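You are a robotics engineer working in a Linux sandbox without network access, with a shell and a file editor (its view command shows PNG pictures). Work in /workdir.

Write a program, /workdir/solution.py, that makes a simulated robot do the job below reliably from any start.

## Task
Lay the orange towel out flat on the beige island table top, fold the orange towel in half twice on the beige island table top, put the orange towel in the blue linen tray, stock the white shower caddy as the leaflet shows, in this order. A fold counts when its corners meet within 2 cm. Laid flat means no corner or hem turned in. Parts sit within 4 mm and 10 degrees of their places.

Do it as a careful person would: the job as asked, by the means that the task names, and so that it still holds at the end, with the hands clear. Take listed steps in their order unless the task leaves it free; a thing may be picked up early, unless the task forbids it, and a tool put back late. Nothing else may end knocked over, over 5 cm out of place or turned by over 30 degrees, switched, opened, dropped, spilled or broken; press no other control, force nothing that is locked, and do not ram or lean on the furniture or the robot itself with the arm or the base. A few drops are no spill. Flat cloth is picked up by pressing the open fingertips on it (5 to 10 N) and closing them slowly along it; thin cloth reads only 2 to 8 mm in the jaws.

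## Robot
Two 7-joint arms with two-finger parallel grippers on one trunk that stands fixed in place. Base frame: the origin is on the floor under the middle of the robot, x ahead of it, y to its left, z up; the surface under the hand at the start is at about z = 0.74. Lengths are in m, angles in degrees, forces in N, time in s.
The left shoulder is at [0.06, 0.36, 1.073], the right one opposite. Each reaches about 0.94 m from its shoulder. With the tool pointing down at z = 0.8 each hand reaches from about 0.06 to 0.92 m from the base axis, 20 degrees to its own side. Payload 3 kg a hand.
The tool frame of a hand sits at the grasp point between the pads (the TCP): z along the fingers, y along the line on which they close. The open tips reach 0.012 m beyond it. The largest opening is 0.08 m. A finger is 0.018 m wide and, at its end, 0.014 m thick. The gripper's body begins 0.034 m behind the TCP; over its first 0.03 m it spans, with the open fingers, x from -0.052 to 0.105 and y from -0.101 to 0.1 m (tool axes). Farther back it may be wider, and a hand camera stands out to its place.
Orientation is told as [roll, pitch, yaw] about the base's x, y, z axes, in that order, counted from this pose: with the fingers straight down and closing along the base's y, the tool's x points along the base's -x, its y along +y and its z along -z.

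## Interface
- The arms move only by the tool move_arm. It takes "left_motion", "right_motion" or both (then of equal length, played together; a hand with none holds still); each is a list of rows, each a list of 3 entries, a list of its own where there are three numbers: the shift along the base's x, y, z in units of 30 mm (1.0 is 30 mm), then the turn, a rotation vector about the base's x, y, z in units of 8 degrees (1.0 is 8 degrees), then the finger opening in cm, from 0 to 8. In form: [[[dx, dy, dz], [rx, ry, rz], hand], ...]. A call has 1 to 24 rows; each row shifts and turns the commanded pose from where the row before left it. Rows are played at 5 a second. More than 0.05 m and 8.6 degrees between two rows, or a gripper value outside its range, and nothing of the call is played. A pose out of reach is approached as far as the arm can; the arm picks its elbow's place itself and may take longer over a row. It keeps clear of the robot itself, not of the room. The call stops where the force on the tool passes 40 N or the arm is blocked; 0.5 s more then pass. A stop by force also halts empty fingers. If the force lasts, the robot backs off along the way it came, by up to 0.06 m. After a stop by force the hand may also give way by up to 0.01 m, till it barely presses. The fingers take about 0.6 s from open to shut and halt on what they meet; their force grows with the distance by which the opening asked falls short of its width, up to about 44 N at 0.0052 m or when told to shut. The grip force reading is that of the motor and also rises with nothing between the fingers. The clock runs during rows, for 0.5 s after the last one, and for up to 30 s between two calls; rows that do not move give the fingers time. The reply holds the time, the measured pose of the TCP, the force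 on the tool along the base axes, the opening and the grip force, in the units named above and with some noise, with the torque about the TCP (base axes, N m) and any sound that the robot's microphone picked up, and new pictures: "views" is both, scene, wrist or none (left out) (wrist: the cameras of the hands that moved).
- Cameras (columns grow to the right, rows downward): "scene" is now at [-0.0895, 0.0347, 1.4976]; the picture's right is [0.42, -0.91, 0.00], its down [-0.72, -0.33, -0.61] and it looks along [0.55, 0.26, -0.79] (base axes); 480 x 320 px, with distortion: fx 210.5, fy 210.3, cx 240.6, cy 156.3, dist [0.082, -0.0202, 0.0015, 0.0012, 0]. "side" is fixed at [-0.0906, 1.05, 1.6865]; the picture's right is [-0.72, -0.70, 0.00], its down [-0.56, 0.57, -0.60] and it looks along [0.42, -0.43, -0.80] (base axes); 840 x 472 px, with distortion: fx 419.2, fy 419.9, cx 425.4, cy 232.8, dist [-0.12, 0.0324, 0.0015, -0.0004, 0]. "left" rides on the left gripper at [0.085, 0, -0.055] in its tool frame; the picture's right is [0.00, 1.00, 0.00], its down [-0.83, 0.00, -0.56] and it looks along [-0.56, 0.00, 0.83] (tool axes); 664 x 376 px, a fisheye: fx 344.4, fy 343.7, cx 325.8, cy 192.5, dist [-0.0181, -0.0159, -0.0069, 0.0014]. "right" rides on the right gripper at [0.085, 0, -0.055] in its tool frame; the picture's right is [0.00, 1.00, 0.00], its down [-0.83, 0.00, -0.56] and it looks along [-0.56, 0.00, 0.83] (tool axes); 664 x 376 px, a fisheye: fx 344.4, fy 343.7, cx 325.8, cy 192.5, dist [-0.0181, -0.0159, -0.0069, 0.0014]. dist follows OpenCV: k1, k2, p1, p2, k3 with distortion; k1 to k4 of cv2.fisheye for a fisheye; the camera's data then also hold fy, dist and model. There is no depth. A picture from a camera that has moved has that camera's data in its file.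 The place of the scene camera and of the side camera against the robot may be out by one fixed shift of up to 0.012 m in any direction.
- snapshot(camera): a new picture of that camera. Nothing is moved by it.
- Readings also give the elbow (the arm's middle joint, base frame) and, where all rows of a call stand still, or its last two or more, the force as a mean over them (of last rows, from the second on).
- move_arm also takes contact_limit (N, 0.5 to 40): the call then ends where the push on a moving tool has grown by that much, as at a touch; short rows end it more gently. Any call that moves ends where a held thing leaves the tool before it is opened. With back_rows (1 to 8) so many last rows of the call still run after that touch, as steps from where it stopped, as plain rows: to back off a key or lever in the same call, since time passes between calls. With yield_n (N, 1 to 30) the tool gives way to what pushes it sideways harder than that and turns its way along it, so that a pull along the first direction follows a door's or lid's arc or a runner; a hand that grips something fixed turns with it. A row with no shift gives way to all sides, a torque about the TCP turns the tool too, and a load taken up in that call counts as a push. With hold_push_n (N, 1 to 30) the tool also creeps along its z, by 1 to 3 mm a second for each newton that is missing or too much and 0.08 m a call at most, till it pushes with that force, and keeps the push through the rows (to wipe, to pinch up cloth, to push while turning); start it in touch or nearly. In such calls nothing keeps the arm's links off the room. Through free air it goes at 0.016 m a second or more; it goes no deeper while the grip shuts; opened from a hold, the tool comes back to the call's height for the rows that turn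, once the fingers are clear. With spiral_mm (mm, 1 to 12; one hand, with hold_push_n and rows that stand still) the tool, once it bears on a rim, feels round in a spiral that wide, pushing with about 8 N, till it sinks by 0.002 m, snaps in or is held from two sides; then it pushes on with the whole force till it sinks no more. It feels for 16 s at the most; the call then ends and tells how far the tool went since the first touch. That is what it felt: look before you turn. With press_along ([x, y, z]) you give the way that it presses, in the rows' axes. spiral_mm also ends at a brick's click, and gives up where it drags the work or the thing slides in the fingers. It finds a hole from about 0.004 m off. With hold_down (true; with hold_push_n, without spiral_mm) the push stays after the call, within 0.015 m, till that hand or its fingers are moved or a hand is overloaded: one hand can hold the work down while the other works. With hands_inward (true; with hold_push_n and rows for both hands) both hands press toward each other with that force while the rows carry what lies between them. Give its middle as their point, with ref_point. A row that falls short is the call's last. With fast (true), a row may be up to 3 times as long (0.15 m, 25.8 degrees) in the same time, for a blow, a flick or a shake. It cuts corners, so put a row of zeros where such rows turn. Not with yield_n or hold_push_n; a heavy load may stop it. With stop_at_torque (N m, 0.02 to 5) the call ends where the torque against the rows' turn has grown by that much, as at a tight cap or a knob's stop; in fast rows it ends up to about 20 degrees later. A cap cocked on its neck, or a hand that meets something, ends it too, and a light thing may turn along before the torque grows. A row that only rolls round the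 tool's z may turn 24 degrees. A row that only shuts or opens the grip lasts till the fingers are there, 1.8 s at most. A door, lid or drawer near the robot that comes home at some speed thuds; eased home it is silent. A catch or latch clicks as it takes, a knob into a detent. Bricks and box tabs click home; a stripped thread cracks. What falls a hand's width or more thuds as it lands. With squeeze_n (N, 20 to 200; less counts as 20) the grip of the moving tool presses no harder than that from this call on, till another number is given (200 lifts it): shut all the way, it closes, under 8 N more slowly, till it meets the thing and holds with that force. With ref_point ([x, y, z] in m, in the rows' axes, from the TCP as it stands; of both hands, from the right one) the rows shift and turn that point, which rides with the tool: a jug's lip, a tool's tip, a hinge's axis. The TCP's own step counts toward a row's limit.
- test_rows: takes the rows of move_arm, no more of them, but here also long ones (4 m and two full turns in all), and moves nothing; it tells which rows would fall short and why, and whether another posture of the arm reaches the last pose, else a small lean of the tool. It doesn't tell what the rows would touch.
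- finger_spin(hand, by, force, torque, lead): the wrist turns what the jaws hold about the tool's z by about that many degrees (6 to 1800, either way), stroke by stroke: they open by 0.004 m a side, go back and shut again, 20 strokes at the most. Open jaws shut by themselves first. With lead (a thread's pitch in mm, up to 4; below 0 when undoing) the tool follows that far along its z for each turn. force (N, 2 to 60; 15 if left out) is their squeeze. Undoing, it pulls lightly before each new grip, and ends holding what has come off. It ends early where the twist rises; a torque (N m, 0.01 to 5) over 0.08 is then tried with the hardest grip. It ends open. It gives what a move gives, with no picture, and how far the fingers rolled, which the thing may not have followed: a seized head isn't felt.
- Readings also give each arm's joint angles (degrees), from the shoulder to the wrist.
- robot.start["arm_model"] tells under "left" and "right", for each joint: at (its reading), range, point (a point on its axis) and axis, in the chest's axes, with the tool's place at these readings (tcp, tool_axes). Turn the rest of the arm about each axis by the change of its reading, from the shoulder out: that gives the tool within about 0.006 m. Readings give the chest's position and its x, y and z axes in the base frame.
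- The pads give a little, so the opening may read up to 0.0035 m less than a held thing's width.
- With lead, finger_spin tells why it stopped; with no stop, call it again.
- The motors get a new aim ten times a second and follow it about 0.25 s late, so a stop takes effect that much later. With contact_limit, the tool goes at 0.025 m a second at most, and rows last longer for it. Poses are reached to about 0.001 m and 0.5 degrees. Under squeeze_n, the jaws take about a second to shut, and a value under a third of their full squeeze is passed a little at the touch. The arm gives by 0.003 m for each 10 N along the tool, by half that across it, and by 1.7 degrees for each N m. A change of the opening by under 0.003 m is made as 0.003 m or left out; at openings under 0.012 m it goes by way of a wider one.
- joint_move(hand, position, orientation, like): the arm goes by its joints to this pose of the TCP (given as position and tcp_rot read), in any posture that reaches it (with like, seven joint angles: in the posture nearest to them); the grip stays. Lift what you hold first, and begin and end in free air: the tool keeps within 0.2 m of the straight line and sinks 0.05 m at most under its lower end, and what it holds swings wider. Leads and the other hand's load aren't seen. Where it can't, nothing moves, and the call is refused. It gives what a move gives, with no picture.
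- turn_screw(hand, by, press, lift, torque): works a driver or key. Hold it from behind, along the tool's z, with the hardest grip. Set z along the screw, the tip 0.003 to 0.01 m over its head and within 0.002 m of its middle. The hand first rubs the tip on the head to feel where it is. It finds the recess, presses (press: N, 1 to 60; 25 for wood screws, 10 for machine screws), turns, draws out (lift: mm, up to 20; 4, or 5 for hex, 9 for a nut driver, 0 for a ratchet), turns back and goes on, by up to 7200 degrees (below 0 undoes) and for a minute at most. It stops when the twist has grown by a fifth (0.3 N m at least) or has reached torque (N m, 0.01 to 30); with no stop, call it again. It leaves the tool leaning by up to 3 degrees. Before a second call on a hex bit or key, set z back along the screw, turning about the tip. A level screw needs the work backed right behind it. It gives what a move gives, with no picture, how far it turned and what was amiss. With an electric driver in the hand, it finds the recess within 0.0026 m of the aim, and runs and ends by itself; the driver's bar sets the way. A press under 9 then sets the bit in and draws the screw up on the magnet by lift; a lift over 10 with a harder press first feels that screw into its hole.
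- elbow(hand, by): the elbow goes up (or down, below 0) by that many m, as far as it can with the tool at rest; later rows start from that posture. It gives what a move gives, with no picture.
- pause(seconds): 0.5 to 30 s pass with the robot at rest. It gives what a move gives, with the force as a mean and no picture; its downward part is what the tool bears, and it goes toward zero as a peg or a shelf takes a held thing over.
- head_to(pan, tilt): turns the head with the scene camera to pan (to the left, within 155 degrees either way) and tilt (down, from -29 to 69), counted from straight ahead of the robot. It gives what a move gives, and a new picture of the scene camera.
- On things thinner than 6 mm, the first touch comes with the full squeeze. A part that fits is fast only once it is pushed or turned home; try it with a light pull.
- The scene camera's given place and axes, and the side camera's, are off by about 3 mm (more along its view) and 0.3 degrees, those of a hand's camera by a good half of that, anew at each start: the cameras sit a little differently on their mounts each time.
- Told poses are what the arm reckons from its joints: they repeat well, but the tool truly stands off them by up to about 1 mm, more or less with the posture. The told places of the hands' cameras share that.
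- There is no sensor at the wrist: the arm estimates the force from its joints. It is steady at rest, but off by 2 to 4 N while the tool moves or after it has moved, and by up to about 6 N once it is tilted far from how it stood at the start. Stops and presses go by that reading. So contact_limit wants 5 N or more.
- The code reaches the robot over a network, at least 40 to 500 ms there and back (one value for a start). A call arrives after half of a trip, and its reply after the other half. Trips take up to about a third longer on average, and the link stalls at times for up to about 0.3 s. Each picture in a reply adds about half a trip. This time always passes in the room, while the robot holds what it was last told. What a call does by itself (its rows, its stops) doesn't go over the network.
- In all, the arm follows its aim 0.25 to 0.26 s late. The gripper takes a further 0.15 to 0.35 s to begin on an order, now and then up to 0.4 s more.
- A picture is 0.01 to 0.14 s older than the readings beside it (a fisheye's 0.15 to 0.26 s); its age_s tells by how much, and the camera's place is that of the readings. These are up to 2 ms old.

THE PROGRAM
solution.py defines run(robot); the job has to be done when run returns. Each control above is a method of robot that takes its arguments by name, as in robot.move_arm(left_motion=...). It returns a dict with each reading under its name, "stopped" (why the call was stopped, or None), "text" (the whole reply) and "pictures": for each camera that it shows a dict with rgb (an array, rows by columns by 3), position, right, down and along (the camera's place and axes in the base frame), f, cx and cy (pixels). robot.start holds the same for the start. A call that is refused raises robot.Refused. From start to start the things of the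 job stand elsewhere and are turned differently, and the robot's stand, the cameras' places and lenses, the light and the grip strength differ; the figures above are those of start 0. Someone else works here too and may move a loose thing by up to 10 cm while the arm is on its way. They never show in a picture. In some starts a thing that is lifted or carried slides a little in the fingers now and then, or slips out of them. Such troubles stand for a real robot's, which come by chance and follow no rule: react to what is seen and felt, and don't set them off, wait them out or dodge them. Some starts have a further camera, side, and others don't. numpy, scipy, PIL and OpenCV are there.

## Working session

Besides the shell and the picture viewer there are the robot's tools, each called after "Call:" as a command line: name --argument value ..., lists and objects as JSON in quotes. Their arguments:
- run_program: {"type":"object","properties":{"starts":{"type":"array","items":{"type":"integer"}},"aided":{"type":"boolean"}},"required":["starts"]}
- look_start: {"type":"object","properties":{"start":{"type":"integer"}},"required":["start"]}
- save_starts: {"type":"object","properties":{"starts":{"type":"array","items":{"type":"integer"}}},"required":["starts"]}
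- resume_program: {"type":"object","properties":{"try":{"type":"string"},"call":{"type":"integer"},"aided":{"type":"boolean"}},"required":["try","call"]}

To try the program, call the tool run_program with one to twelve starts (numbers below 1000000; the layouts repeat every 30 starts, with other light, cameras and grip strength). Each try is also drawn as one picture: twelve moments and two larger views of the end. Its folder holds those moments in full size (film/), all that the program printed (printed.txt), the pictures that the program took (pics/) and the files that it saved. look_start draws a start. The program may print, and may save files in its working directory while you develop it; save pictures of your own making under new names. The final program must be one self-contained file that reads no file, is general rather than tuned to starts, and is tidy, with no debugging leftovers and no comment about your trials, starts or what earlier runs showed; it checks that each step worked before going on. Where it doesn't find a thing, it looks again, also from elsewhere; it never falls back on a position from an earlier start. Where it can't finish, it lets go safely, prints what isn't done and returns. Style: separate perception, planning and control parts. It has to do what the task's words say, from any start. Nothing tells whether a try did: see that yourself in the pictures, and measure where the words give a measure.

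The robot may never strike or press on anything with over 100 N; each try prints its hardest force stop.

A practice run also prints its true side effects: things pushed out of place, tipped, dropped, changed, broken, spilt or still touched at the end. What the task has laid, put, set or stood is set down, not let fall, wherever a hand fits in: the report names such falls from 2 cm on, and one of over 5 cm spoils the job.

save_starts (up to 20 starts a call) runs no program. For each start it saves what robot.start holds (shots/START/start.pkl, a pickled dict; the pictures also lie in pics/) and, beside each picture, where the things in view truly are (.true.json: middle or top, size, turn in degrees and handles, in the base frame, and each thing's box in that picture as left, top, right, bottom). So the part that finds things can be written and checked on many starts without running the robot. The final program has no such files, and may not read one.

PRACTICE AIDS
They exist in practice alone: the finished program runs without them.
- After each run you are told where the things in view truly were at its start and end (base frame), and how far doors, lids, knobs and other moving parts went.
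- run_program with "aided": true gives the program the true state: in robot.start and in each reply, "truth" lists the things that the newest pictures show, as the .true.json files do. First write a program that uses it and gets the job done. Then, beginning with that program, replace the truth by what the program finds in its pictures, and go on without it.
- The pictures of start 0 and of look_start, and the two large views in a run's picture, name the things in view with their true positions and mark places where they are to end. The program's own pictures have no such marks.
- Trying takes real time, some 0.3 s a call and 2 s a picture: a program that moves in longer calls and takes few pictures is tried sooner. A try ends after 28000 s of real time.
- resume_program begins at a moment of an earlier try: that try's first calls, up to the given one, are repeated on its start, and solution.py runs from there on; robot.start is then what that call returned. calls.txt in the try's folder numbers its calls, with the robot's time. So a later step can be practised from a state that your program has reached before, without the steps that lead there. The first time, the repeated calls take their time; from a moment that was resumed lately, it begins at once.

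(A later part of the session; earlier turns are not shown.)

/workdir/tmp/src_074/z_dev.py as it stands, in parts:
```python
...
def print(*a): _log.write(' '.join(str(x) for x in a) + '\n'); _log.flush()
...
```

```bash
cd /workdir; cat mr.sh; cat mk.sh; ls src dev runs | head -150; cat src/z_dev.py | head -120
```

```text
#!/bin/bash
# mr.sh trial 'P dict'
cd /workdir; (cat dev/rs.py; echo "P = dict($2)"; cat dev/$1.py; echo "print('PARAMS', P)") > dev/_cur.py; ./mk.sh _cur >/dev/null
#!/bin/bash
# mk.sh [trial file]  -> solution.py with dev tail ; mk.sh final -> clean
cd /workdir
cat src/[a-y]_*.py > solution.py
if [ "$1" != final ]; then cat src/z_dev.py >> solution.py; [ -n "$1" ] && cat dev/$1.py >> solution.py; fi
python -m py_compile solution.py && wc -l solution.py
dev:
_cur.py
base0.py
cam.py
cf.sh
cl.sh
e1.py
e10.py
e11.py
e12.py
e13.py
e14.py
e15.py
e16.py
e17.py
e18.py
e19.py
e2.py
e20.py
e21.py
e22.py
e23.py
e24.py
e25.py
e26.py
e3.py
e4.py
e5.py
e6.py
e7.py
e8.py
e9.py
ed.py
edit1.py
ev.sh
f2.py
f3.py
fl.sh
folds.py
folds2.py
folds3.py
fp.py
full.py
full2.py
full3.py
hp.py
hp2.py
j6.py
lf.py
lg.sh
lib1.py
lib2.py
lib3.py
meas.py
ms.py
multi.py
oh.py
oh2.py
oh3.py
p1.py
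p2.py
pin.py
pk.sh
pv.py
q1.py
q2.py
r1.py
r2.py
r3.py
r4.py
r5.py
r6.py
r7.py
r8.py
raw.py
rounds.py
rs.py
rs.sh
sg.sh
sheet.py
show.py
st.sh
summ.py
summ2.py
t1.py
t10.py
t11.py
t12.py
t13.py
t14.py
t15.py
t16.py
t17.py
t18.py
t2.py
t3.py
t4.py
t5.py
t6.py
t7.py
t8.py
t9.py
te.py
traymove.py
trol.py
tv.py
undef.py
v.sh
v1.py
v2.py
v3.py
x1.py
x2.py
x3.py
x4.py
x5.py
x6.py
x7.py
y1.py
zm.py
zoom.py

runs:
003_start0
004_start0
004_start1
004_start6
004_start9
005_start0
005_start1
006_start0
007_start0
008_start0
009_start0
009_start10
009_start12
009_start15
009_start16
009_start18
009_start21
009_start22
009_start27
009_start4
009_start6
009_start9
010_start9
011_start9
012_start9
013_start9
014_start9

# ---------------- dev ----------------
import os, pickle, time, traceback, functools
np.set_printoptions(precision=3, suppress=True, linewidth=200)
_log = open('log.txt', 'w'); _T0 = time.time()
START = int(os.getcwd().split('start')[-1]) if 'start' in os.getcwd() else 0
def print(*a): _log.write(' '.join(str(x) for x in a) + '\n'); _log.flush()
class Spy:
    def __init__(s, r): s.r = r; s.start = r.start; s.Refused = r.Refused; s.n = 0; s.truth = {}; s.last = r.start; s.tag = ''
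    def __getattr__(s, name):
        def call(**kw):
            out = getattr(s.r, name)(**kw); s.n += 1
            if 'time' in out and 'left_position' in out: s.last = out
            if name in ('move_arm', 'joint_move'):
                hs = [h for h in ('left', 'right') if h + '_motion' in kw or kw.get('hand') == h]
                print(f'  {s.n} t={out["time"]:.0f}', name[0], {k: v for k, v in kw.items() if 'motion' not in k and name == 'move_arm'} or '',
                      *[f'{h[0]}: {out[h+"_position"]} {out[h+"_tcp_rot"]} F{out[h+"_ft_force"]} o={out[h+"_opening"]} j={[round(j) for j in out[h+"_joint angles"]]}' for h in hs], (out['stopped'] or '')[:90])
                extra = [l for l in out['text'].split('\n') if not l.startswith(('time', 'left_', 'right_', 'chest', 'head', 'stopped', 'truth', 'stops so')) and l.strip() and 'joints allow' not in l]
                if extra and not out['stopped']: print('    TEXT', ' | '.join(extra)[:300])
            if name == 'test_rows': print(f'  {s.n} test', out['text'][:200])
            if out.get('pictures'):
                cam = next(iter(out['pictures'])); tr = {t['name']: t for t in out.get('truth') or [] if 'centre' in t}; s.truth.update(tr)
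                pickle.dump(dict(pictures=dict(out['pictures']), truth=out.get('truth'), opening=s.last.get(cam + '_opening'), reading={k: v for k, v in s.last.items() if k.startswith(('left', 'right'))}, mount=np.array(ARMS[0].mounts[cam]) if ARMS and cam in ('left', 'right') else None), open(f'snap_{s.n:03d}_{cam}_{s.tag}.pkl', 'wb'))
                t = tr.get('orange towel')
                print(f'  {s.n} snap {cam} {s.tag}', *( [t['own_corners'], t['lies_open'], t['top_z']] if t and s.tag[:2] != 'c_' else []))
            return out
        return call
ARMS = []; SPY = []
def brief(v):
    if isinstance(v, Corner): return f"C({v.tip[:2]} {v.inward:.0f} {v.flaw:.0f})"
    if isinstance(v, Rectangle): return f'Rect(mid={v.middle[:2]} yaw={v.yaw:.1f} size={v.size*1000} ext={v.extent*1000} gaps={v.corner_gaps*1000} bulge={v.bulge*1000:.1f} whole={v.whole})'
    if isinstance(v, Outline): return f'Outline(mid={v.middle[:2]} area={v.area/0.141:.3f} hidden={v.hidden.sum()})'
    if isinstance(v, Item): return v.colour
    if isinstance(v, Table): return f'Table(edge={v.edge:.4f} lane={v.lane:.4f} {brief(v.tray)})'
    if isinstance(v, tuple) and len(v) == 2 and getattr(v[1], 'shape', 0) == (3, 3):
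        return f'P({np.round(v[0],4).tolist()} z={np.round(v[1][:,2],2).tolist()} x={heading(v[1][:,0]):.1f})'
    if isinstance(v, dict): return '{' + ', '.join(f'{brief(k)}: {brief(x)}' for k, x in v.items()) + '}'
    if isinstance(v, (list, tuple)): return '[' + ', '.join(brief(x) for x in v[:8]) + ']'
    if isinstance(v, float): return f'{v:.4f}'
    return str(v) if isinstance(v, (np.ndarray, str, int, type(None))) else type(v).__name__
def trace(cls, prefix=''):
    for name, f in list(vars(cls).items()):
        if callable(f) and not name.startswith('_') and not isinstance(f, staticmethod):
            def w(self, *a, _f=f, _n=name, **k):
                old = SPY[0].tag; SPY[0].tag = prefix + _n
                print(f'> {_n}', *map(brief, a), *[f'{x}={brief(y)}' for x, y in k.items()], f'real={time.time()-_T0:.0f}')
                try: r = _f(self, *a, **k)
                except Trouble as e: print(f'! {_n}: {e}'); raise
                finally: SPY[0].tag = old
                if r is not None: print(f'< {_n}', brief(r))
                return r
            setattr(cls, name, w)
_init = Arms.__init__
def _i(self, robot): _init(self, robot); ARMS.append(self)
Arms.__init__ = _i
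trace(TowelWork)
if 'CaddyWork' in globals(): trace(CaddyWork, 'c_')
def rect(o):
    try: r = Rectangle(o); print('RECT', brief(r)); return r
    except Trouble as e: print('RECT none')
_real_run = globals().get('run')
def run(robot):
    spy = Spy(robot); SPY.append(spy)
    try: (globals().get('trial') or _real_run)(spy)
    except Exception: print(traceback.format_exc())
    print('END', spy.last['time'], f'real={time.time()-_T0:.0f}')
def tru(item, pose):
    t = SPY[0].truth.get(item.name)
    return f' vs true {((pose[0]-t["centre"])*1e3).round(1)} t{t["tilt"]} y{t["yaw"]}' if t and pose is not None else ''
def spyfn(name, say):
    f = globals()[name]
    def w(*a, **k):
        t0 = time.process_time(); r = f(*a, **k); print(f'= {name}', say(r, *a, **k), f'cpu={time.process_time()-t0:.1f}'); return r
    globals()[name] = w
spyfn('refine_item', lambda r, it, *a: f'{it.colour} {brief(r)}{tru(it, r)}')
spyfn('held_pose', lambda r, it, p, g, *a: f'{it.colour} {"SAME" if r is p else "SLIP"} {brief(r)}{tru(it, r)}' + (f' shift {(g[1].T@(r[0]-p[0])*1e3).round(1)} turn {(g[1].T@turn_between(p[1], r[1])).round(1)}' if r else ''))
spyfn('pose_in_pocket', lambda r, it, c, *a: f'{it.colour} ' + (f'h={(r[0]-seat(it, c)[0])[2]*1e3:.1f} z={r[1][:,2].round(2)}' if r else 'None') + tru(it, seat(it, c)))
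spyfn('fit_caddy', lambda r, c, *a, **k: (f'{brief(r[0])} moved {((r[0][0]-c[0])*1e3).round(1)} true {SPY[0].truth.get("white shower caddy", {}).get("centre")}' if r else 'None'))
spyfn('find_items', lambda r, *a: ''.join(f'\n=    {i.colour} {brief(p)}{tru(i, p)}' for i, p in r.items()))
_brief = brief
def brief(v):
    if isinstance(v, Transfer): return f'T({v.item.colour} c={v.cost:.1f} {brief(v.grasp)} pick={ang(v.pick)} drop={ang(v.drop)})'
    if isinstance(v, Grasp): return f'G({(v.pose[0]*1e3).round(1)} w={v.width*1e3:.0f})'
    if isinstance(v, list) and v and isinstance(v[0], (Transfer, Grasp, Solid, View)): return f'[{len(v)}]'
    if isinstance(v, np.ndarray) and v.size > 9: return 'pts'
    return _brief(v)
def ang(p): return f'{p[0].round(4).tolist()}{np.round(Rotation.from_matrix(p[1]@tool()).as_euler("xyz", degrees=True)).astype(int).tolist()}'
```

```bash
cd /workdir; cat dev/f3.py; python dev/f3.py '077*'; echo; python dev/f3.py '078*'; sed -n 195,260p src/b_see.py
```

```text
import glob,re,sys
for d in sorted(sum((glob.glob(f'/workdir/runs/{p}') for p in sys.argv[1:]),[])):
    L=open(d+'/log.txt').read().split('\n'); i=0
    for i,l in enumerate(L):
        if l.startswith('> fold') :
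            lay=re.search(r'layers=(\d)',l).group(1); out=[]; res=''
            sz=re.search(r'yaw=(\S+) size=\[\s*(\S+)\s+(\S+?)\s*\]',l)
            for m in L[i+1:]:
                if m.startswith(('< fold','! fold')): res=m[:60] if m[0]=='!' else 'ok'; break
                if m.startswith('RECT'): out.append(re.sub(r'mid=\[.*?\] ','',re.sub(r'(\d)\.\d+',r'\1',m[10:]))[:75])
                o=re.findall(r'o=([\d.]+)',m)
                if len(o)==2 and float(o[1])<0.02: out.append('%d/%d'%(float(o[0])*1e4,float(o[1])*1e4))
            print(d[-12:].replace('start',''),lay,sz.group(1),' '.join(out),res)
077_361 1 -2.4 73/57 39/54 39/54 39/37 37/37 yaw=0 size=[234 285] ext=[244 299] gaps=[3 0 7 3] bulge=10 whole=False) ok
077_361 2 -2.4 70/90 57/80 54/78 54/78 51/75 yaw=-2 size=[156  243] ext=[159 247] gaps=[ 7  3 11  7] bulge=8 whole=True) ! fold: the four corners lie too far apart
077_361 1 2.7  
077_362 1 0.3 77/38 38/38 38/38 38/38 38/38 yaw=1 size=[235 290] ext=[242  297] gaps=[3 0 5  3 ] bulge=7 whole=False) ok
077_362 2 -2.1 88/101 77/91 77/88 77/88 73/80 yaw=-1 size=[158 242] ext=[160 246] gaps=[ 9  6 21  5] bulge=15 whole=True) ok
077_362 1 2.1 38/42 38/38 38/38 38/38 38/38 yaw=0 size=[234  287] ext=[246 295] gaps=[2 1 5  4] bulge=10 whole=False) ok
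077_362 2 -3.1  ! fold: stopped in row 1 (left hand): the arm was blocked (a
077_373 1 -2.2 66/39 39/39 39/39 39/39 39/39 yaw=1 size=[233 288] ext=[243 297] gaps=[1   2 5 3 ] bulge=8 whole=False) ok
077_373 2 -1.7 86/97 74/86 70/82 70/82 66/78 yaw=2 size=[159 239 ] ext=[161 244] gaps=[ 7  3 12  4] bulge=8 whole=True) ! fold: the four corners lie too far apart
077_373 1 1.1 70/70 39/43 39/43 39/43 39/43 yaw=0 size=[236 293] ext=[243 303] gaps=[2 0  5 4] bulge=8 whole=False) ok
077_373 2 -1.2 66/94 59/82 59/78 59/78 51/74 yaw=3 size=[153 236] ext=[161 244] gaps=[ 5  0 13 11] bulge=10 whole=True) ! fold: the four corners lie too far apart
077_377 1 -0.6 44/78 42/42 42/42 39/42 39/42 yaw=0 size=[235 285] ext=[244 293] gaps=[3 0 5 1] bulge=8 whole=False) ok
077_377 2 -2.6 86/101 75/91 73/86 73/86 65/81 yaw=0 size=[158 242] ext=[162 248] gaps=[ 8  5 12  3] bulge=9 whole=True) ok
077_380 1 0.3 39/39 39/39 39/39 39/39 36/39 yaw=0 size=[235 290] ext=[243 300] gaps=[3 1 6 1] bulge=9 whole=False) ok
077_380 2 -1.4 81/91 73/83 70/83 70/83 62/78 yaw=0 size=[158 244] ext=[163 247] gaps=[ 9   4 14  3] bulge=10 whole=True) ok
077_380 1 2.5 65/44 39/42 39/42 39/42 36/42 yaw=0 size=[234  290] ext=[244 299 ] gaps=[3 4 6 4] bulge=10 whole=False) ok
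077_380 2 -1.4 83/47 86/57 ! fold: the fingers did not get hold of the cloth
077_380 1 2.7 70/65 39/39 39/39 39/39 39/39 yaw=1 size=[237 288] ext=[245 294] gaps=[2 0 1 3] bulge=6 whole=False) ok
077_380 2 -2.2 95/95 86/88 83/86 83/86 78/78 yaw=-0 size=[158 244] ext=[161 248] gaps=[ 9  3 10  4] bulge=7 whole=True) ok
077_380 1 2.7  
077_382 1 -0.1 38/82 36/41 38/38 36/38 36/38 yaw=0 size=[234  286] ext=[244 296] gaps=[4 0 8 3] bulge=11 whole=False) ok
077_382 2 -2.8 84/91 70/84 67/82 67/82 72/77 yaw=1 size=[152 242] ext=[159 246.   ] gaps=[10  2 10  3] bulge=8 whole=Tru ok
077_383 1 0.1 68/74 40/40 40/37 40/37 37/37 yaw=0 size=[235 285] ext=[247 293] gaps=[3 2 6 4] bulge=10 whole=False) ok
077_383 2 -2.5 95/109 87/92 84/87 84/87 77/81 yaw=0 size=[158 241] ext=[160 246] gaps=[ 9  3 11.     4] bulge=7 whole=Tru ok
077_384 1 0.1 38/70 38/41 38/41 38/41 38/38 yaw=0 size=[235 289] ext=[242 300] gaps=[2 3 4 3] bulge=8 whole=False) ok
077_384 2 -2.1 81/61 67/92 57/81 57/78 57/78 43/72 yaw=1 size=[152  236] ext=[161  245] gaps=[ 8  1 17   9] bulge=12 whole=Tru ok
077_385 1 1.2 63/42 55/42 55/42 55/42 53/42 yaw=3 size=[235 290] ext=[242 302] gaps=[4 0 1 0] bulge=8 whole=False) ok
077_385 2 -0.8 82/80 71/71 67/67 67/65 59/59 yaw=-4 size=[155  241] ext=[159  245] gaps=[ 7    8 12  5] bulge=8 whole=Tr ok
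077_389 1 0.3 44/63 44/40 44/40 42/40 42/40 yaw=-0 size=[236  283] ext=[244 302] gaps=[5  1 5 1] bulge=11 whole=False) ok
077_389 2 -1.6 69/105 61/90 57/86 57/86 50/82 yaw=0 size=[154 241] ext=[160 245] gaps=[ 9   1  15  6] bulge=10 whole=True ok

78_1020 1 -3.8 82/79 41/38 41/38 40/38 40/38 yaw=-0 size=[233 290] ext=[244 300] gaps=[4 1 7 3] bulge=10 whole=False) ok
78_1020 2 -1.1 78/115 68/88 62/85 62/85 54/82 yaw=-0 size=[154 241 ] ext=[162  245] gaps=[ 8  2 15   3] bulge=11 whole=Tr ok
78_1021 1 -0.2 42/39 39/39 39/39 39/39 39/39 yaw=1 size=[236 290] ext=[242 297] gaps=[4 1 0 2] bulge=6 whole=False) ok
78_1021 2 -1.6 95/91 86/83 83/81 83/81 78/75 yaw=0 size=[160 242] ext=[163 246] gaps=[ 8  4 10  5] bulge=7 whole=True) ! fold: the four corners lie too far apart
78_1021 1 1.5 65/60 39/55 39/55 39/55 39/36 yaw=0 size=[235 286] ext=[244 295] gaps=[2 0 6 3] bulge=9 whole=False) ok
78_1021 2 -1.8 73/91 65/81 62/78 62/78 57/73 yaw=1 size=[155 239] ext=[162 244] gaps=[ 9  2 17  8 ] bulge=12 whole=True) ! fold: the four corners lie too far apart
78_1021 1 0.9 70/39 39/36 39/39 39/39 39/36 yaw=-1 size=[236 285] ext=[240 298] gaps=[3 3 5 5 ] bulge=11 whole=False) ok
78_1021 1 -3.2 78/62 39/39 39/39 39/39 39/39 yaw=2 size=[239 296] ext=[255  307] gaps=[8 2 0   7] bulge=13 whole=False) ok
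78_1021 1 -1.3 42/36 39/36 39/36 39/36 39/36 yaw=-0 size=[234 288 ] ext=[243 300] gaps=[4 2 5 3] bulge=10 whole=False) ok
78_1021 2 -1.9 88/109 81/86 81/83 81/83 75/78 yaw=0 size=[161 241] ext=[163 246] gaps=[ 8  6 14  5] bulge=10 whole=True) ! fold: the four corners lie too far apart
78_1021 1 0.1 70/39 39/39 39/39 39/39 36/39 yaw=-0 size=[234  285] ext=[243.    296] gaps=[1 1 2 2] bulge=9 whole=False ok
78_1021 2 -2.1 65/91 57/83 52/81 52/81 47/75 yaw=-0 size=[154  239] ext=[163 245] gaps=[ 8  1 13  9] bulge=9 whole=True) ! fold: the four corners lie too far apart
78_1022 1 -1.1 76/69 41/41 41/41 41/39 41/39 yaw=1 size=[235 288] ext=[245 296] gaps=[3 0 2  6] bulge=8 whole=False) ok
78_1022 2 -2.4 85/71 76/73 ! fold: the fingers did not get hold of the cloth
78_1022 1 2.8 69/71 41/41 41/41 41/41 41/41 yaw=0 size=[234  288] ext=[246 295] gaps=[3 1 5 4] bulge=10 whole=False) ok
78_1022 2 -2.6 78/70 91/59 ! fold: the fingers did not get hold of the cloth
78_1022 1 0.0 69/69 41/41 41/41 41/41 41/39 yaw=0 size=[234 284] ext=[245 296 ] gaps=[2  0 7 6] bulge=11 whole=False) ok
78_1022 2 -2.5 76/83 66/71 62/70 62/69 57/66 yaw=-4 size=[158 241] ext=[169 245] gaps=[ 9   4 11  9] bulge=9 whole=True) ! fold: the four corners lie too far apart
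78_1022 1 2.7 77/77 41/41 41/41 41/41 41/41 yaw=0 size=[237 285] ext=[246 295 ] gaps=[2 4 4 5] bulge=7 whole=False) ok
78_1022 2 -2.9 81/56 76/62 ! fold: the fingers did not get hold of the cloth
78_1022 1 0.8 71/49 41/47 41/47 41/46 41/47 yaw=0 size=[236 290] ext=[246 299 ] gaps=[2 1 3 5] bulge=8 whole=False) ok
78_1022 2 -3.1 78/71 77/69 ! fold: the fingers did not get hold of the cloth
78_1022 1 3.7 74/77 41/41 41/41 39/39 39/39 yaw=0 size=[234 285 ] ext=[247 295] gaps=[2 2 5 5] bulge=10 whole=False) ok
78_1022 2 -2.6 78/71 70/62 ! fold: the fingers did not get hold of the cloth
78_1022 1 3.5 42/69 41/39 41/41 41/39 41/39 yaw=0 size=[234 282] ext=[246 290] gaps=[4 2 4 5] bulge=10 whole=False) ok
78_1022 2 -3.6 80/104 70/83 69/80 69/80 67/76 yaw=0 size=[157 243] ext=[162 248] gaps=[12  2 14  8  ] bulge=9 whole=True) ok
78_1022 1 4.3 64/42 41/41 41/41 41/39 41/39 yaw=1 size=[234 286 ] ext=[245 296] gaps=[3 3 3 5] bulge=9 whole=False) ok
78_1022 2 -1.7 80/76 71/81 62/70 52/69 50/69 49/64 yaw=-2 size=[148 236] ext=[157 240] gaps=[ 5  4 12  6] bulge=8 whole=True) ! fold: the four corners lie too far apart
78_1022 1 -0.2 70/63 41/56 41/56 41/55 41/55 yaw=0 size=[236 286] ext=[244 299] gaps=[2  0 5 5] bulge=9 whole=False) ok
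78_1022 2 -4.0 71/83 64/71 62/69 62/69 53/63 yaw=-3 size=[159 242] ext=[168 246] gaps=[11  6 13 11] bulge=10 whole=True) ! fold: the four corners lie too far apart
78_1023 1 -0.2 67/68 40/40 40/40 40/40 38/40 yaw=0 size=[235 291] ext=[243 300] gaps=[5 3 5 2] bulge=6 whole=False) ok
78_1023 2 -2.1 74/94 61/85 54/83 54/83 50/77 yaw=3 size=[155 243 ] ext=[161 246] gaps=[10  3 19   3] bulge=14 whole=True ok
78_1024 1 -0.3 63/67 41/37 41/37 41/37 37/37 yaw=0 size=[233 289] ext=[244 297] gaps=[2 0 2 2] bulge=8 whole=False) ok
78_1024 2 -2.7 74/70 67/81 52/70 47/67 47/67 44/67 yaw=-1 size=[157 244 ] ext=[161 247] gaps=[11  5 11  5] bulge=10 whole=True ! fold: the layers do not meet: the towel measures [0.161 0.
78_1024 1 0.2 41/63 41/41 37/41 41/37 37/37 yaw=0 size=[234 287] ext=[248 295] gaps=[2 2 5 5] bulge=11 whole=False) ok
78_1024 2 -2.3 78/44 63/56 ! fold: the fingers did not get hold of the cloth
78_1024 1 1.6 41/41 41/41 41/37 41/37 41/37 yaw=1 size=[233 288] ext=[246 296] gaps=[2 0 4  3] bulge=10 whole=False) ok
78_1024 2 -2.0 70/70 67/47 ! fold: the fingers did not get hold of the cloth
78_1024 1 1.8 41/78 41/41 37/41 41/41 37/37 yaw=0 size=[233 288] ext=[247 294 ] gaps=[2 0 3 5] bulge=12 whole=False) ok
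78_1024 2 -2.6 78/63 74/44 ! fold: the fingers did not get hold of the cloth
78_1024 1 2.1 67/41 41/41 41/41 37/41 37/37 yaw=1 size=[235 290] ext=[243 298] gaps=[4  1 5 3] bulge=7 whole=False) ok
78_1024 2 -2.0 85/100 78/89 74/89 74/89 70/81 yaw=-1 size=[159 244] ext=[160 247] gaps=[ 9    6 14  5] bulge=9 whole=True ok
78_1025 1 -0.6 73/63 39/37 37/37 37/37 37/37 yaw=0 size=[235 291] ext=[244 299] gaps=[2 2 6 3 ] bulge=9 whole=False) ok
78_1025 2 -2.3 75/95 66/84 57/81 57/79 51/76 yaw=0 size=[155 243] ext=[161 248] gaps=[11  3 12  5] bulge=8 whole=True) ok
78_1026 1 1.7 65/57 39/52 39/52 39/52 39/52 yaw=-0 size=[235 287] ext=[244 298] gaps=[4 8 7 1] bulge=10 whole=False) ok
78_1026 2 -2.4 70/91 62/78 55/78 55/78 47/73 yaw=0 size=[154 240] ext=[157 248] gaps=[ 7   0 20 12] bulge=14 whole=True) ok
78_1026 1 1.5 70/60 39/39 39/39 36/39 36/36 yaw=0 size=[236 287] ext=[245 298 ] gaps=[1 1 7 3] bulge=11 whole=False) ok
78_1026 2 -1.7 81/104 73/83 70/83 70/83 68/78 yaw=-1 size=[157 240] ext=[161 244] gaps=[ 6  0 15   5 ] bulge=10 whole=Tru ok
78_1027 1 1.7 62/70 36/38 38/38 38/38 38/36 yaw=1 size=[236 279] ext=[243 288] gaps=[4 2 4 3] bulge=7 whole=False) ok
78_1027 2 -3.9 95/89 84/79 82/77 82/77 77/72 yaw=0 size=[157 244] ext=[160 247] gaps=[9 7 9  3] bulge=7 whole=True) ok
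78_1028 1 -1.2 47/70 45/40 43/40 43/40 43/40 yaw=0 size=[234 290] ext=[244 297] gaps=[4 1 2 8] bulge=8 whole=False) ok
78_1028 2 -1.0 70/100 63/92 60/90 60/90 50/83 yaw=-2 size=[154 240] ext=[161 244 ] gaps=[ 8  2 22  9] bulge=16 whole=True ok
78_1029 1 0.3 49/47 41/40 40/40 40/40 40/40 yaw=0 size=[235 288] ext=[246 298] gaps=[3  2 6 3] bulge=9 whole=False) ok
78_1029 2 -1.6 70/97 57/89 55/86 55/86 50/80 yaw=-0 size=[157 242] ext=[163 248] gaps=[11  3 11  6] bulge=8 whole=True) ok
78_1030 1 0.0 51/79 46/44 46/42 44/42 44/42 yaw=0 size=[235 287] ext=[244  296] gaps=[4 1 6  2] bulge=9 whole=False) ok
78_1030 2 -3.4 90/108 77/95 75/90 73/90 66/86 yaw=-0 size=[158 244] ext=[160 248] gaps=[10  7 15   3] bulge=11 whole=True ok
78_1031 1 -1.1 39/63 39/39 39/39 39/39 36/39 yaw=-0 size=[234 291] ext=[242 301] gaps=[2 0 4  3] bulge=7 whole=False) ok
78_1031 2 -2.3 84/75 90/69 ! fold: the fingers did not get hold of the cloth
78_1031 1 -2.3 75/42 39/36 39/36 39/36 39/39 yaw=0 size=[235 295] ext=[246 300 ] gaps=[4 4   1 3] bulge=8 whole=False) ok
78_1031 2 -0.6 95/108 84/87 84/84 84/84 78/81 yaw=0 size=[160 239] ext=[162 245] gaps=[ 7  4 10  5] bulge=7 whole=True) ! fold: the four corners lie too far apart
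78_1031 1 -3.3 69/66 39/39 39/39 39/39 39/39 yaw=44 size=[262 168] ext=[428 243] gaps=[13 32.    16  1] bulge=91 whole=F ! fold: the layers do not meet: the towel measures [0.428 0.
78_1031 1 -2.0 54/78 54/39 54/39 54/39 54/36 yaw=-0 size=[244 289] ext=[253 298 ] gaps=[11  1  4 12] bulge=11 whole=Fals ! fold: the layers do not meet: the towel measures [0.253 0.
        for _ in range(3):
            self.rotation = turn(angle * Z)
            local = (outline.points @ self.rotation)[:, :2]
            low, high = local.min(0), local.max(0)
            self.extent = high - low
            shares = (local - (low + high) / 2) / self.extent
            sides, slopes = [], []
            for axis, sign in itertools.product((0, 1), (-1, 1)):
                side = local[(sign * shares[:, axis] > 0.2) & (np.abs(shares[:, 1 - axis]) < 0.38)]
                if len(side) < 20:
                    raise Trouble("the outline is no rectangle")
                sides.append(np.median(side[:, axis]))
                slopes.append(np.polyfit(side[:, 1 - axis], side[:, axis], 1)[0] * (1 if axis else -1))
            angle += np.degrees(np.average(slopes, weights=np.repeat(self.extent[::-1] ** 2, 2)))
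        self.yaw, sides = heading(self.rotation[:, 0]), np.reshape(sides, (2, 2))
        self.size = sides[:, 1] - sides[:, 0]
        self.middle = self.rotation @ at_height(sides.mean(1), outline.middle[2])
        self.corners = self.middle + np.array([at_height(self.size / 2 * signs, 0) for signs in
                                               ((-1, -1), (1, -1), (1, 1), (-1, 1))]) @ self.rotation.T
        self.corner_gaps = norm(self.corners[:, None] - outline.points).min(1)
        self.bulge = np.abs(Solid(self.middle, (*self.size / 2, 1), self.rotation).distance(outline.points)).max()
        self.whole = not outline.hidden.any()


def overhang(view, stack):
    """How far the inner layers stand out from under the top one, by the step in shade at the stack's near right corner."""
    step = 0.0005
    grid = lattice(np.arange(-0.015, 0.036, step), np.arange(0.014, 0.034, 0.002), [0.004])[:, :, 0]
    points = carried(grid, (stack.corners[0], stack.rotation))
    rim = (view.sample(view.mask("orange"), points).mean(1) > 0.5).argmax()
    shade = np.log(view.sample(view.grey, points).mean(1) + 10)
    rises = ndimage.gaussian_filter1d(shade, 2, order=1)[rim + 8:]
    return (rises.argmax() + 8) * step if rises.max(initial=0) > 0.005 else 0.0


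def hanging_length(view, held):
    """How far the towel hangs down from the point where it is held, seen from its side."""
    try:
        rays = view.rays(largest_patch(view, "orange").astype(float))
    except Trouble:
        return 0.25
    heights = view.place[2] + rays[:, 2] * abs(held[1] - view.place[1]) / np.maximum(np.abs(rays[:, 1]), 0.05)
    return float(np.clip(held[2] - heights.min(), 0.25, np.hypot(TOWEL_LENGTH, TOWEL_WIDTH) - 0.025))


def front_edge(view, tray):
    """The x at which the table begins, from the step from the dark floor to the beige top before the tray."""
    front = tray.corners[:, 0].min()
    plan = Plan((front - 0.16, tray.middle[1] - 0.05), (front - 0.008, tray.middle[1] + 0.3), 0.001, TABLE_Z)
    seen = view.sample(view.usable, plan.points) > 0.99
    rises = np.diff(view.sample(view.light, plan.points), axis=0) * (seen[1:] & seen[:-1])
    rises = ndimage.gaussian_filter1d(np.median(rises, 1), 1.5)
    if rises.max() < 0.02:
        raise Trouble("the table's front edge is not in view")
    return plan.points[rises.argmax(), 0, 0]


# ---- The items for the caddy -------------------------------------------------------------------------

def colour_patches(view, colour, distance=None):
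    """The labels of the patches of a colour small enough to be (part of) an item, and the mask of the larger ones."""
    _, labels, stats, centres = cv2.connectedComponentsWithStats(view.mask(colour))
    distance = distance or norm(view.on_level(centres, BOARD_Z + 0.03) - view.place)
    index = np.arange(len(stats), dtype=np.int32)
    large = (stats[:, 2:4].max(1) / view.focal[0] * distance > 0.16) & (index > 0)
    return (index * (~large & (stats[:, 4] >= 12))).take(labels), large.astype(np.uint8).take(labels)
```

```bash
cd /workdir; cat > dev/f4.py <<'E'
import glob,re,sys
import numpy as np
def arr(s): return np.array([float(x) for x in re.findall(r'-?[\d.]+',s)])
for d in sorted(sum((glob.glob(f'/workdir/runs/{p}') for p in sys.argv[1:]),[])):
    L=open(d+'/log.txt').read().split('\n')
    for i,l in enumerate(L):
        if l.startswith('> fold') and 'layers=2' in l:
            prev=None
            for m in L[i+1:]:
                if m.startswith(('< fold','! fold')): break
                r=re.search(r'r: (\[.*?\]) (\[.*?\]) F(\[.*?\]) o=([\d.]+)',m)
                ll=re.search(r'l: (\[.*?\]) (\[.*?\]) F(\[.*?\]) o=([\d.]+)',m)
                if not r or not ll: continue
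                if 'hold_push_n' in m:
                    n=m.split()[0:2]
                    print(d[-12:].replace('start','')[-7:],*n,'R',(arr(r[1])*1e3).round(0),'d',((arr(r[1])-arr(prev[1]))*1e3).round(1),arr(r[2]),arr(r[3]).round(0),int(float(r[4])*1e4),'| L z',round(arr(ll[1])[2]*1e3,1),arr(ll[2])[0],arr(ll[3]).round(0),int(float(ll[4])*1e4), 'LEAN' if 'leant' in L[L.index(m)+1] or 'leant' in m else '')
                    break
                prev=r
E
python dev/f4.py '076*' '077*' '078*' | sed 's/  */ /g'
```

```text
077_361 322 t=682 R [522. 236. 759.] d [ 1.8 3.9 -4.4] [-0.5 -3.7 87.5] [-1. 1. 17.] 90 | L z 758.6 0.5 [-2. -0. 18.] 70 
077_362 164 t=289 R [563. 234. 759.] d [ 2.5 3.2 -4.3] [-0.6 -3.4 87.7] [ 0. -0. 17.] 101 | L z 757.4 0.3 [-4. 1. 19.] 88 
077_373 227 t=377 R [520. 287. 758.] d [ 2.2 4. -4.7] [-0.5 -3.4 88.3] [ 0. 1. 16.] 97 | L z 758.1 0.5 [-2. 1. 19.] 86 
077_373 389 t=709 R [518. 287. 758.] d [ 1.5 2.9 -5.1] [-0.2 -3.6 88.9] [ 0. -1. 17.] 94 | L z 757.9 0.5 [-3. 3. 18.] 66 
077_377 172 t=303 R [566. 232. 759.] d [ 2.2 3.6 -4.7] [-0.4 -3.3 87.3] [-1. 0. 18.] 101 | L z 758.0 0.5 [-1. 1. 18.] 86 
077_380 125 t=214 R [572. 185. 759.] d [ 2. 3. -5.] [-0.8 -3.5 88.7] [ 1. -0. 17.] 91 | L z 758.2 0.1 [-3. -2. 18.] 81 
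077_380 251 t=461 R [570. 186. 758.] d [ 2.2 3.3 -4.6] [-0.5 -3.6 88.4] [ 1. -0. 18.] 47 | L z 757.9 0.3 [-3. 1. 18.] 83 
077_380 360 t=672 R [568. 184. 759.] d [ 0.7 2.7 -4.3] [-0.4 -3.3 88.1] [ 1. -0. 19.] 95 | L z 758.1 0.6 [-1. -0. 18.] 95 
077_382 192 t=391 R [ 663. -118. 758.] d [ 3.4 2.1 -4.5] [-0.6 -3.1 87.2] [-2. 0. 17.] 91 | L z 757.8 0.3 [-4. 1. 18.] 84 
077_383 165 t=303 R [620. 183. 759.] d [ 2.5 2.3 -1.9] [ 0. -3.3 87.6] [-2. -0. 18.] 109 | L z 757.8 0.3 [-1. 0. 19.] 95 
077_384 279 t=590 R [570. 189. 758.] d [ 2.2 2.9 -3.3] [-0.3 -3.3 87.6] [-1. 1. 18.] 61 | L z 758.1 0.4 [-2. 0. 17.] 81 
077_385 125 t=232 R [523. 234. 759.] d [ 2.5 3.4 -4.3] [-0.5 -3.7 89. ] [-2. -3. 17.] 80 | L z 758.0 0.5 [-3. 2. 20.] 82 
077_389 392 t=734 R [ 667. -118. 759.] d [ 3.1 2.4 -4. ] [-0.3 -3.3 88.4] [-2. -1. 19.] 105 | L z 758.1 0.7 [-4. -1. 17.] 69 
78_1020 337 t=715 R [523. 236. 759.] d [ 3.1 2.5 -1.7] [-0.1 -4.4 88.8] [ 3. 2. 17.] 115 | L z 757.9 0.4 [-1. 0. 18.] 78 
78_1021 189 t=341 R [521. 232. 758.] d [ 2.6 3.5 -6.1] [-0.5 -4.7 88.2] [ 2. 1. 18.] 91 | L z 758.1 0.4 [-2. -0. 20.] 95 
78_1021 290 t=561 R [517. 234. 758.] d [ 2.6 3.6 -5.3] [-0.2 -4.4 88.2] [ 0. -2. 18.] 91 | L z 758.0 0.4 [-4. 1. 18.] 73 
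78_1021 807 t=1588 R [517. 231. 758.] d [ 2.2 3.3 -3.2] [ 0.1 -4.5 88.4] [ 1. 1. 18.] 109 | L z 758.1 0.6 [-2. 1. 18.] 88 
78_1021 908 t=1792 R [516. 233. 758.] d [ 2.4 2.7 -3.2] [-0.2 -3.9 87.4] [ 2. -1. 16.] 91 | L z 757.6 0.4 [-4. 0. 18.] 65 
78_1022 248 t=470 R [569. 235. 759.] d [ 2.7 2.9 -4.4] [-0.4 -4.7 87.4] [-1. -2. 18.] 71 | L z 758.0 0.4 [-1. 4. 18.] 85 
78_1022 351 t=685 R [566. 236. 759.] d [ 1.9 3.7 -4.3] [-0.4 -4.6 87.8] [-3. -2. 18.] 70 | L z 758.0 0.4 [ 2. 4. 16.] 78 
78_1022 497 t=1009 R [564. 235. 759.] d [ 2.6 3.3 -4.4] [-0.1 -4.5 87.7] [-1. -2. 18.] 83 | L z 758.2 0.3 [-1. 1. 17.] 76 
78_1022 605 t=1235 R [563. 235. 759.] d [ 1.8 3.3 -4.4] [-0.4 -4.6 86.9] [-2. -1. 17.] 56 | L z 757.9 0.4 [-2. 2. 18.] 81 
78_1022 703 t=1436 R [567. 235. 759.] d [ 2.2 2.7 -3.9] [-0.4 -4.5 87. ] [-1. 0. 18.] 71 | L z 758.3 0.5 [-2. 2. 19.] 78 
78_1022 808 t=1662 R [564. 235. 759.] d [ 2. 3.2 -3.2] [-0.5 -4.4 87.5] [-1. 0. 17.] 71 | L z 758.1 0.3 [-1. 2. 18.] 78 
78_1022 911 t=1886 R [564. 238. 760.] d [ 2.7 2.6 -3.7] [-0.6 -4.5 86.4] [-3. 0. 18.] 104 | L z 757.7 0.2 [-1. 3. 18.] 80 
78_1022 1037 t=2145 R [569. 234. 758.] d [ 2.1 3.8 -4.9] [-0.4 -4.4 87.9] [-1. -2. 17.] 76 | L z 758.1 0.1 [-2. 2. 18.] 80 
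78_1022 1147 t=2383 R [562. 234. 759.] d [ 2.3 2.5 -4.8] [-0.4 -4.7 85.9] [-2. -1. 18.] 83 | L z 757.8 0.3 [-1. 1. 18.] 71 
78_1023 159 t=321 R [522. 234. 759.] d [ 2.6 3.2 -3.3] [-0.6 -4.5 88. ] [ 0. -1. 19.] 94 | L z 759.1 0.1 [-0. 2. 18.] 74 
78_1024 371 t=756 R [516. 288. 759.] d [ 3. 3.5 -5. ] [-0.4 -4.6 87.3] [ 2. 0. 18.] 70 | L z 758.4 0.5 [-1. -0. 18.] 74 
78_1024 476 t=979 R [515. 287. 759.] d [ 1.7 3.7 -4.1] [-0.5 -4.6 87.6] [-1. 1. 18.] 44 | L z 758.0 0.3 [-2. -3. 18.] 78 
78_1024 579 t=1190 R [515. 285. 759.] d [ 1.7 3.5 -3.4] [-0.3 -3.9 87.8] [-2. 3. 18.] 70 | L z 758.4 0.1 [-0. -0. 18.] 70 LEAN
78_1024 676 t=1389 R [515. 287. 759.] d [ 2.7 4.1 -3.9] [-0.5 -4.5 87.2] [-2. 1. 17.] 63 | L z 758.4 0.4 [-2. -1. 17.] 78 
78_1024 880 t=1811 R [518. 285. 759.] d [ 2. 3.9 -4.4] [-0.4 -4.7 88.1] [-1. 4. 17.] 100 | L z 758.4 0.4 [-1. -2. 18.] 85 
78_1025 168 t=318 R [572. 235. 759.] d [ 2.7 3.1 -3.3] [-0.3 -4. 87.4] [ 3. -1. 19.] 95 | L z 758.0 0.6 [ 1. -1. 19.] 75 
78_1026 126 t=227 R [519. 233. 759.] d [ 3. 2.7 -4.4] [-0.5 -4.7 88. ] [-3. -2. 18.] 91 | L z 757.9 0.2 [-0. 2. 18.] 70 LEAN
78_1026 301 t=595 R [519. 233. 759.] d [ 2. 2.9 -4. ] [-0.5 -4.5 88. ] [-1. -3. 19.] 104 | L z 758.1 0.3 [-1. 2. 18.] 81 LEAN
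78_1027 243 t=452 R [ 662. -121. 759.] d [ 2.3 1.8 -4.5] [-0.3 -4.1 86.2] [ 1. 0. 16.] 89 | L z 758.2 0.7 [-2. 2. 19.] 95 
78_1028 269 t=545 R [570. 184. 760.] d [ 1.7 2.2 -2.9] [-0.4 -4.5 88.9] [-0. 1. 16.] 100 | L z 758.2 0.1 [-4. 0. 18.] 70 
78_1029 125 t=211 R [520. 236. 759.] d [ 2.8 2.4 -4.7] [-0.4 -5. 88.5] [ 0. 0. 18.] 97 | L z 757.9 0.5 [-1. 1. 17.] 70 
78_1030 132 t=233 R [617. 185. 759.] d [ 2.7 3.4 -4.1] [-0.4 -4.3 87.1] [ 1. -1. 18.] 108 | L z 758.7 0.3 [-1. -1. 17.] 90 
78_1031 327 t=610 R [518. 235. 758.] d [ 1.8 4. -4.4] [-0.7 -4.4 88.2] [-2. 0. 18.] 75 | L z 758.2 0.3 [-5. 2. 18.] 84 
78_1031 502 t=981 R [521. 236. 759.] d [ 2.3 3.4 -4.2] [-0.2 -4.5 89.6] [-1. -0. 19.] 108 | L z 758.4 0.4 [-3. 0. 17.] 95 
```

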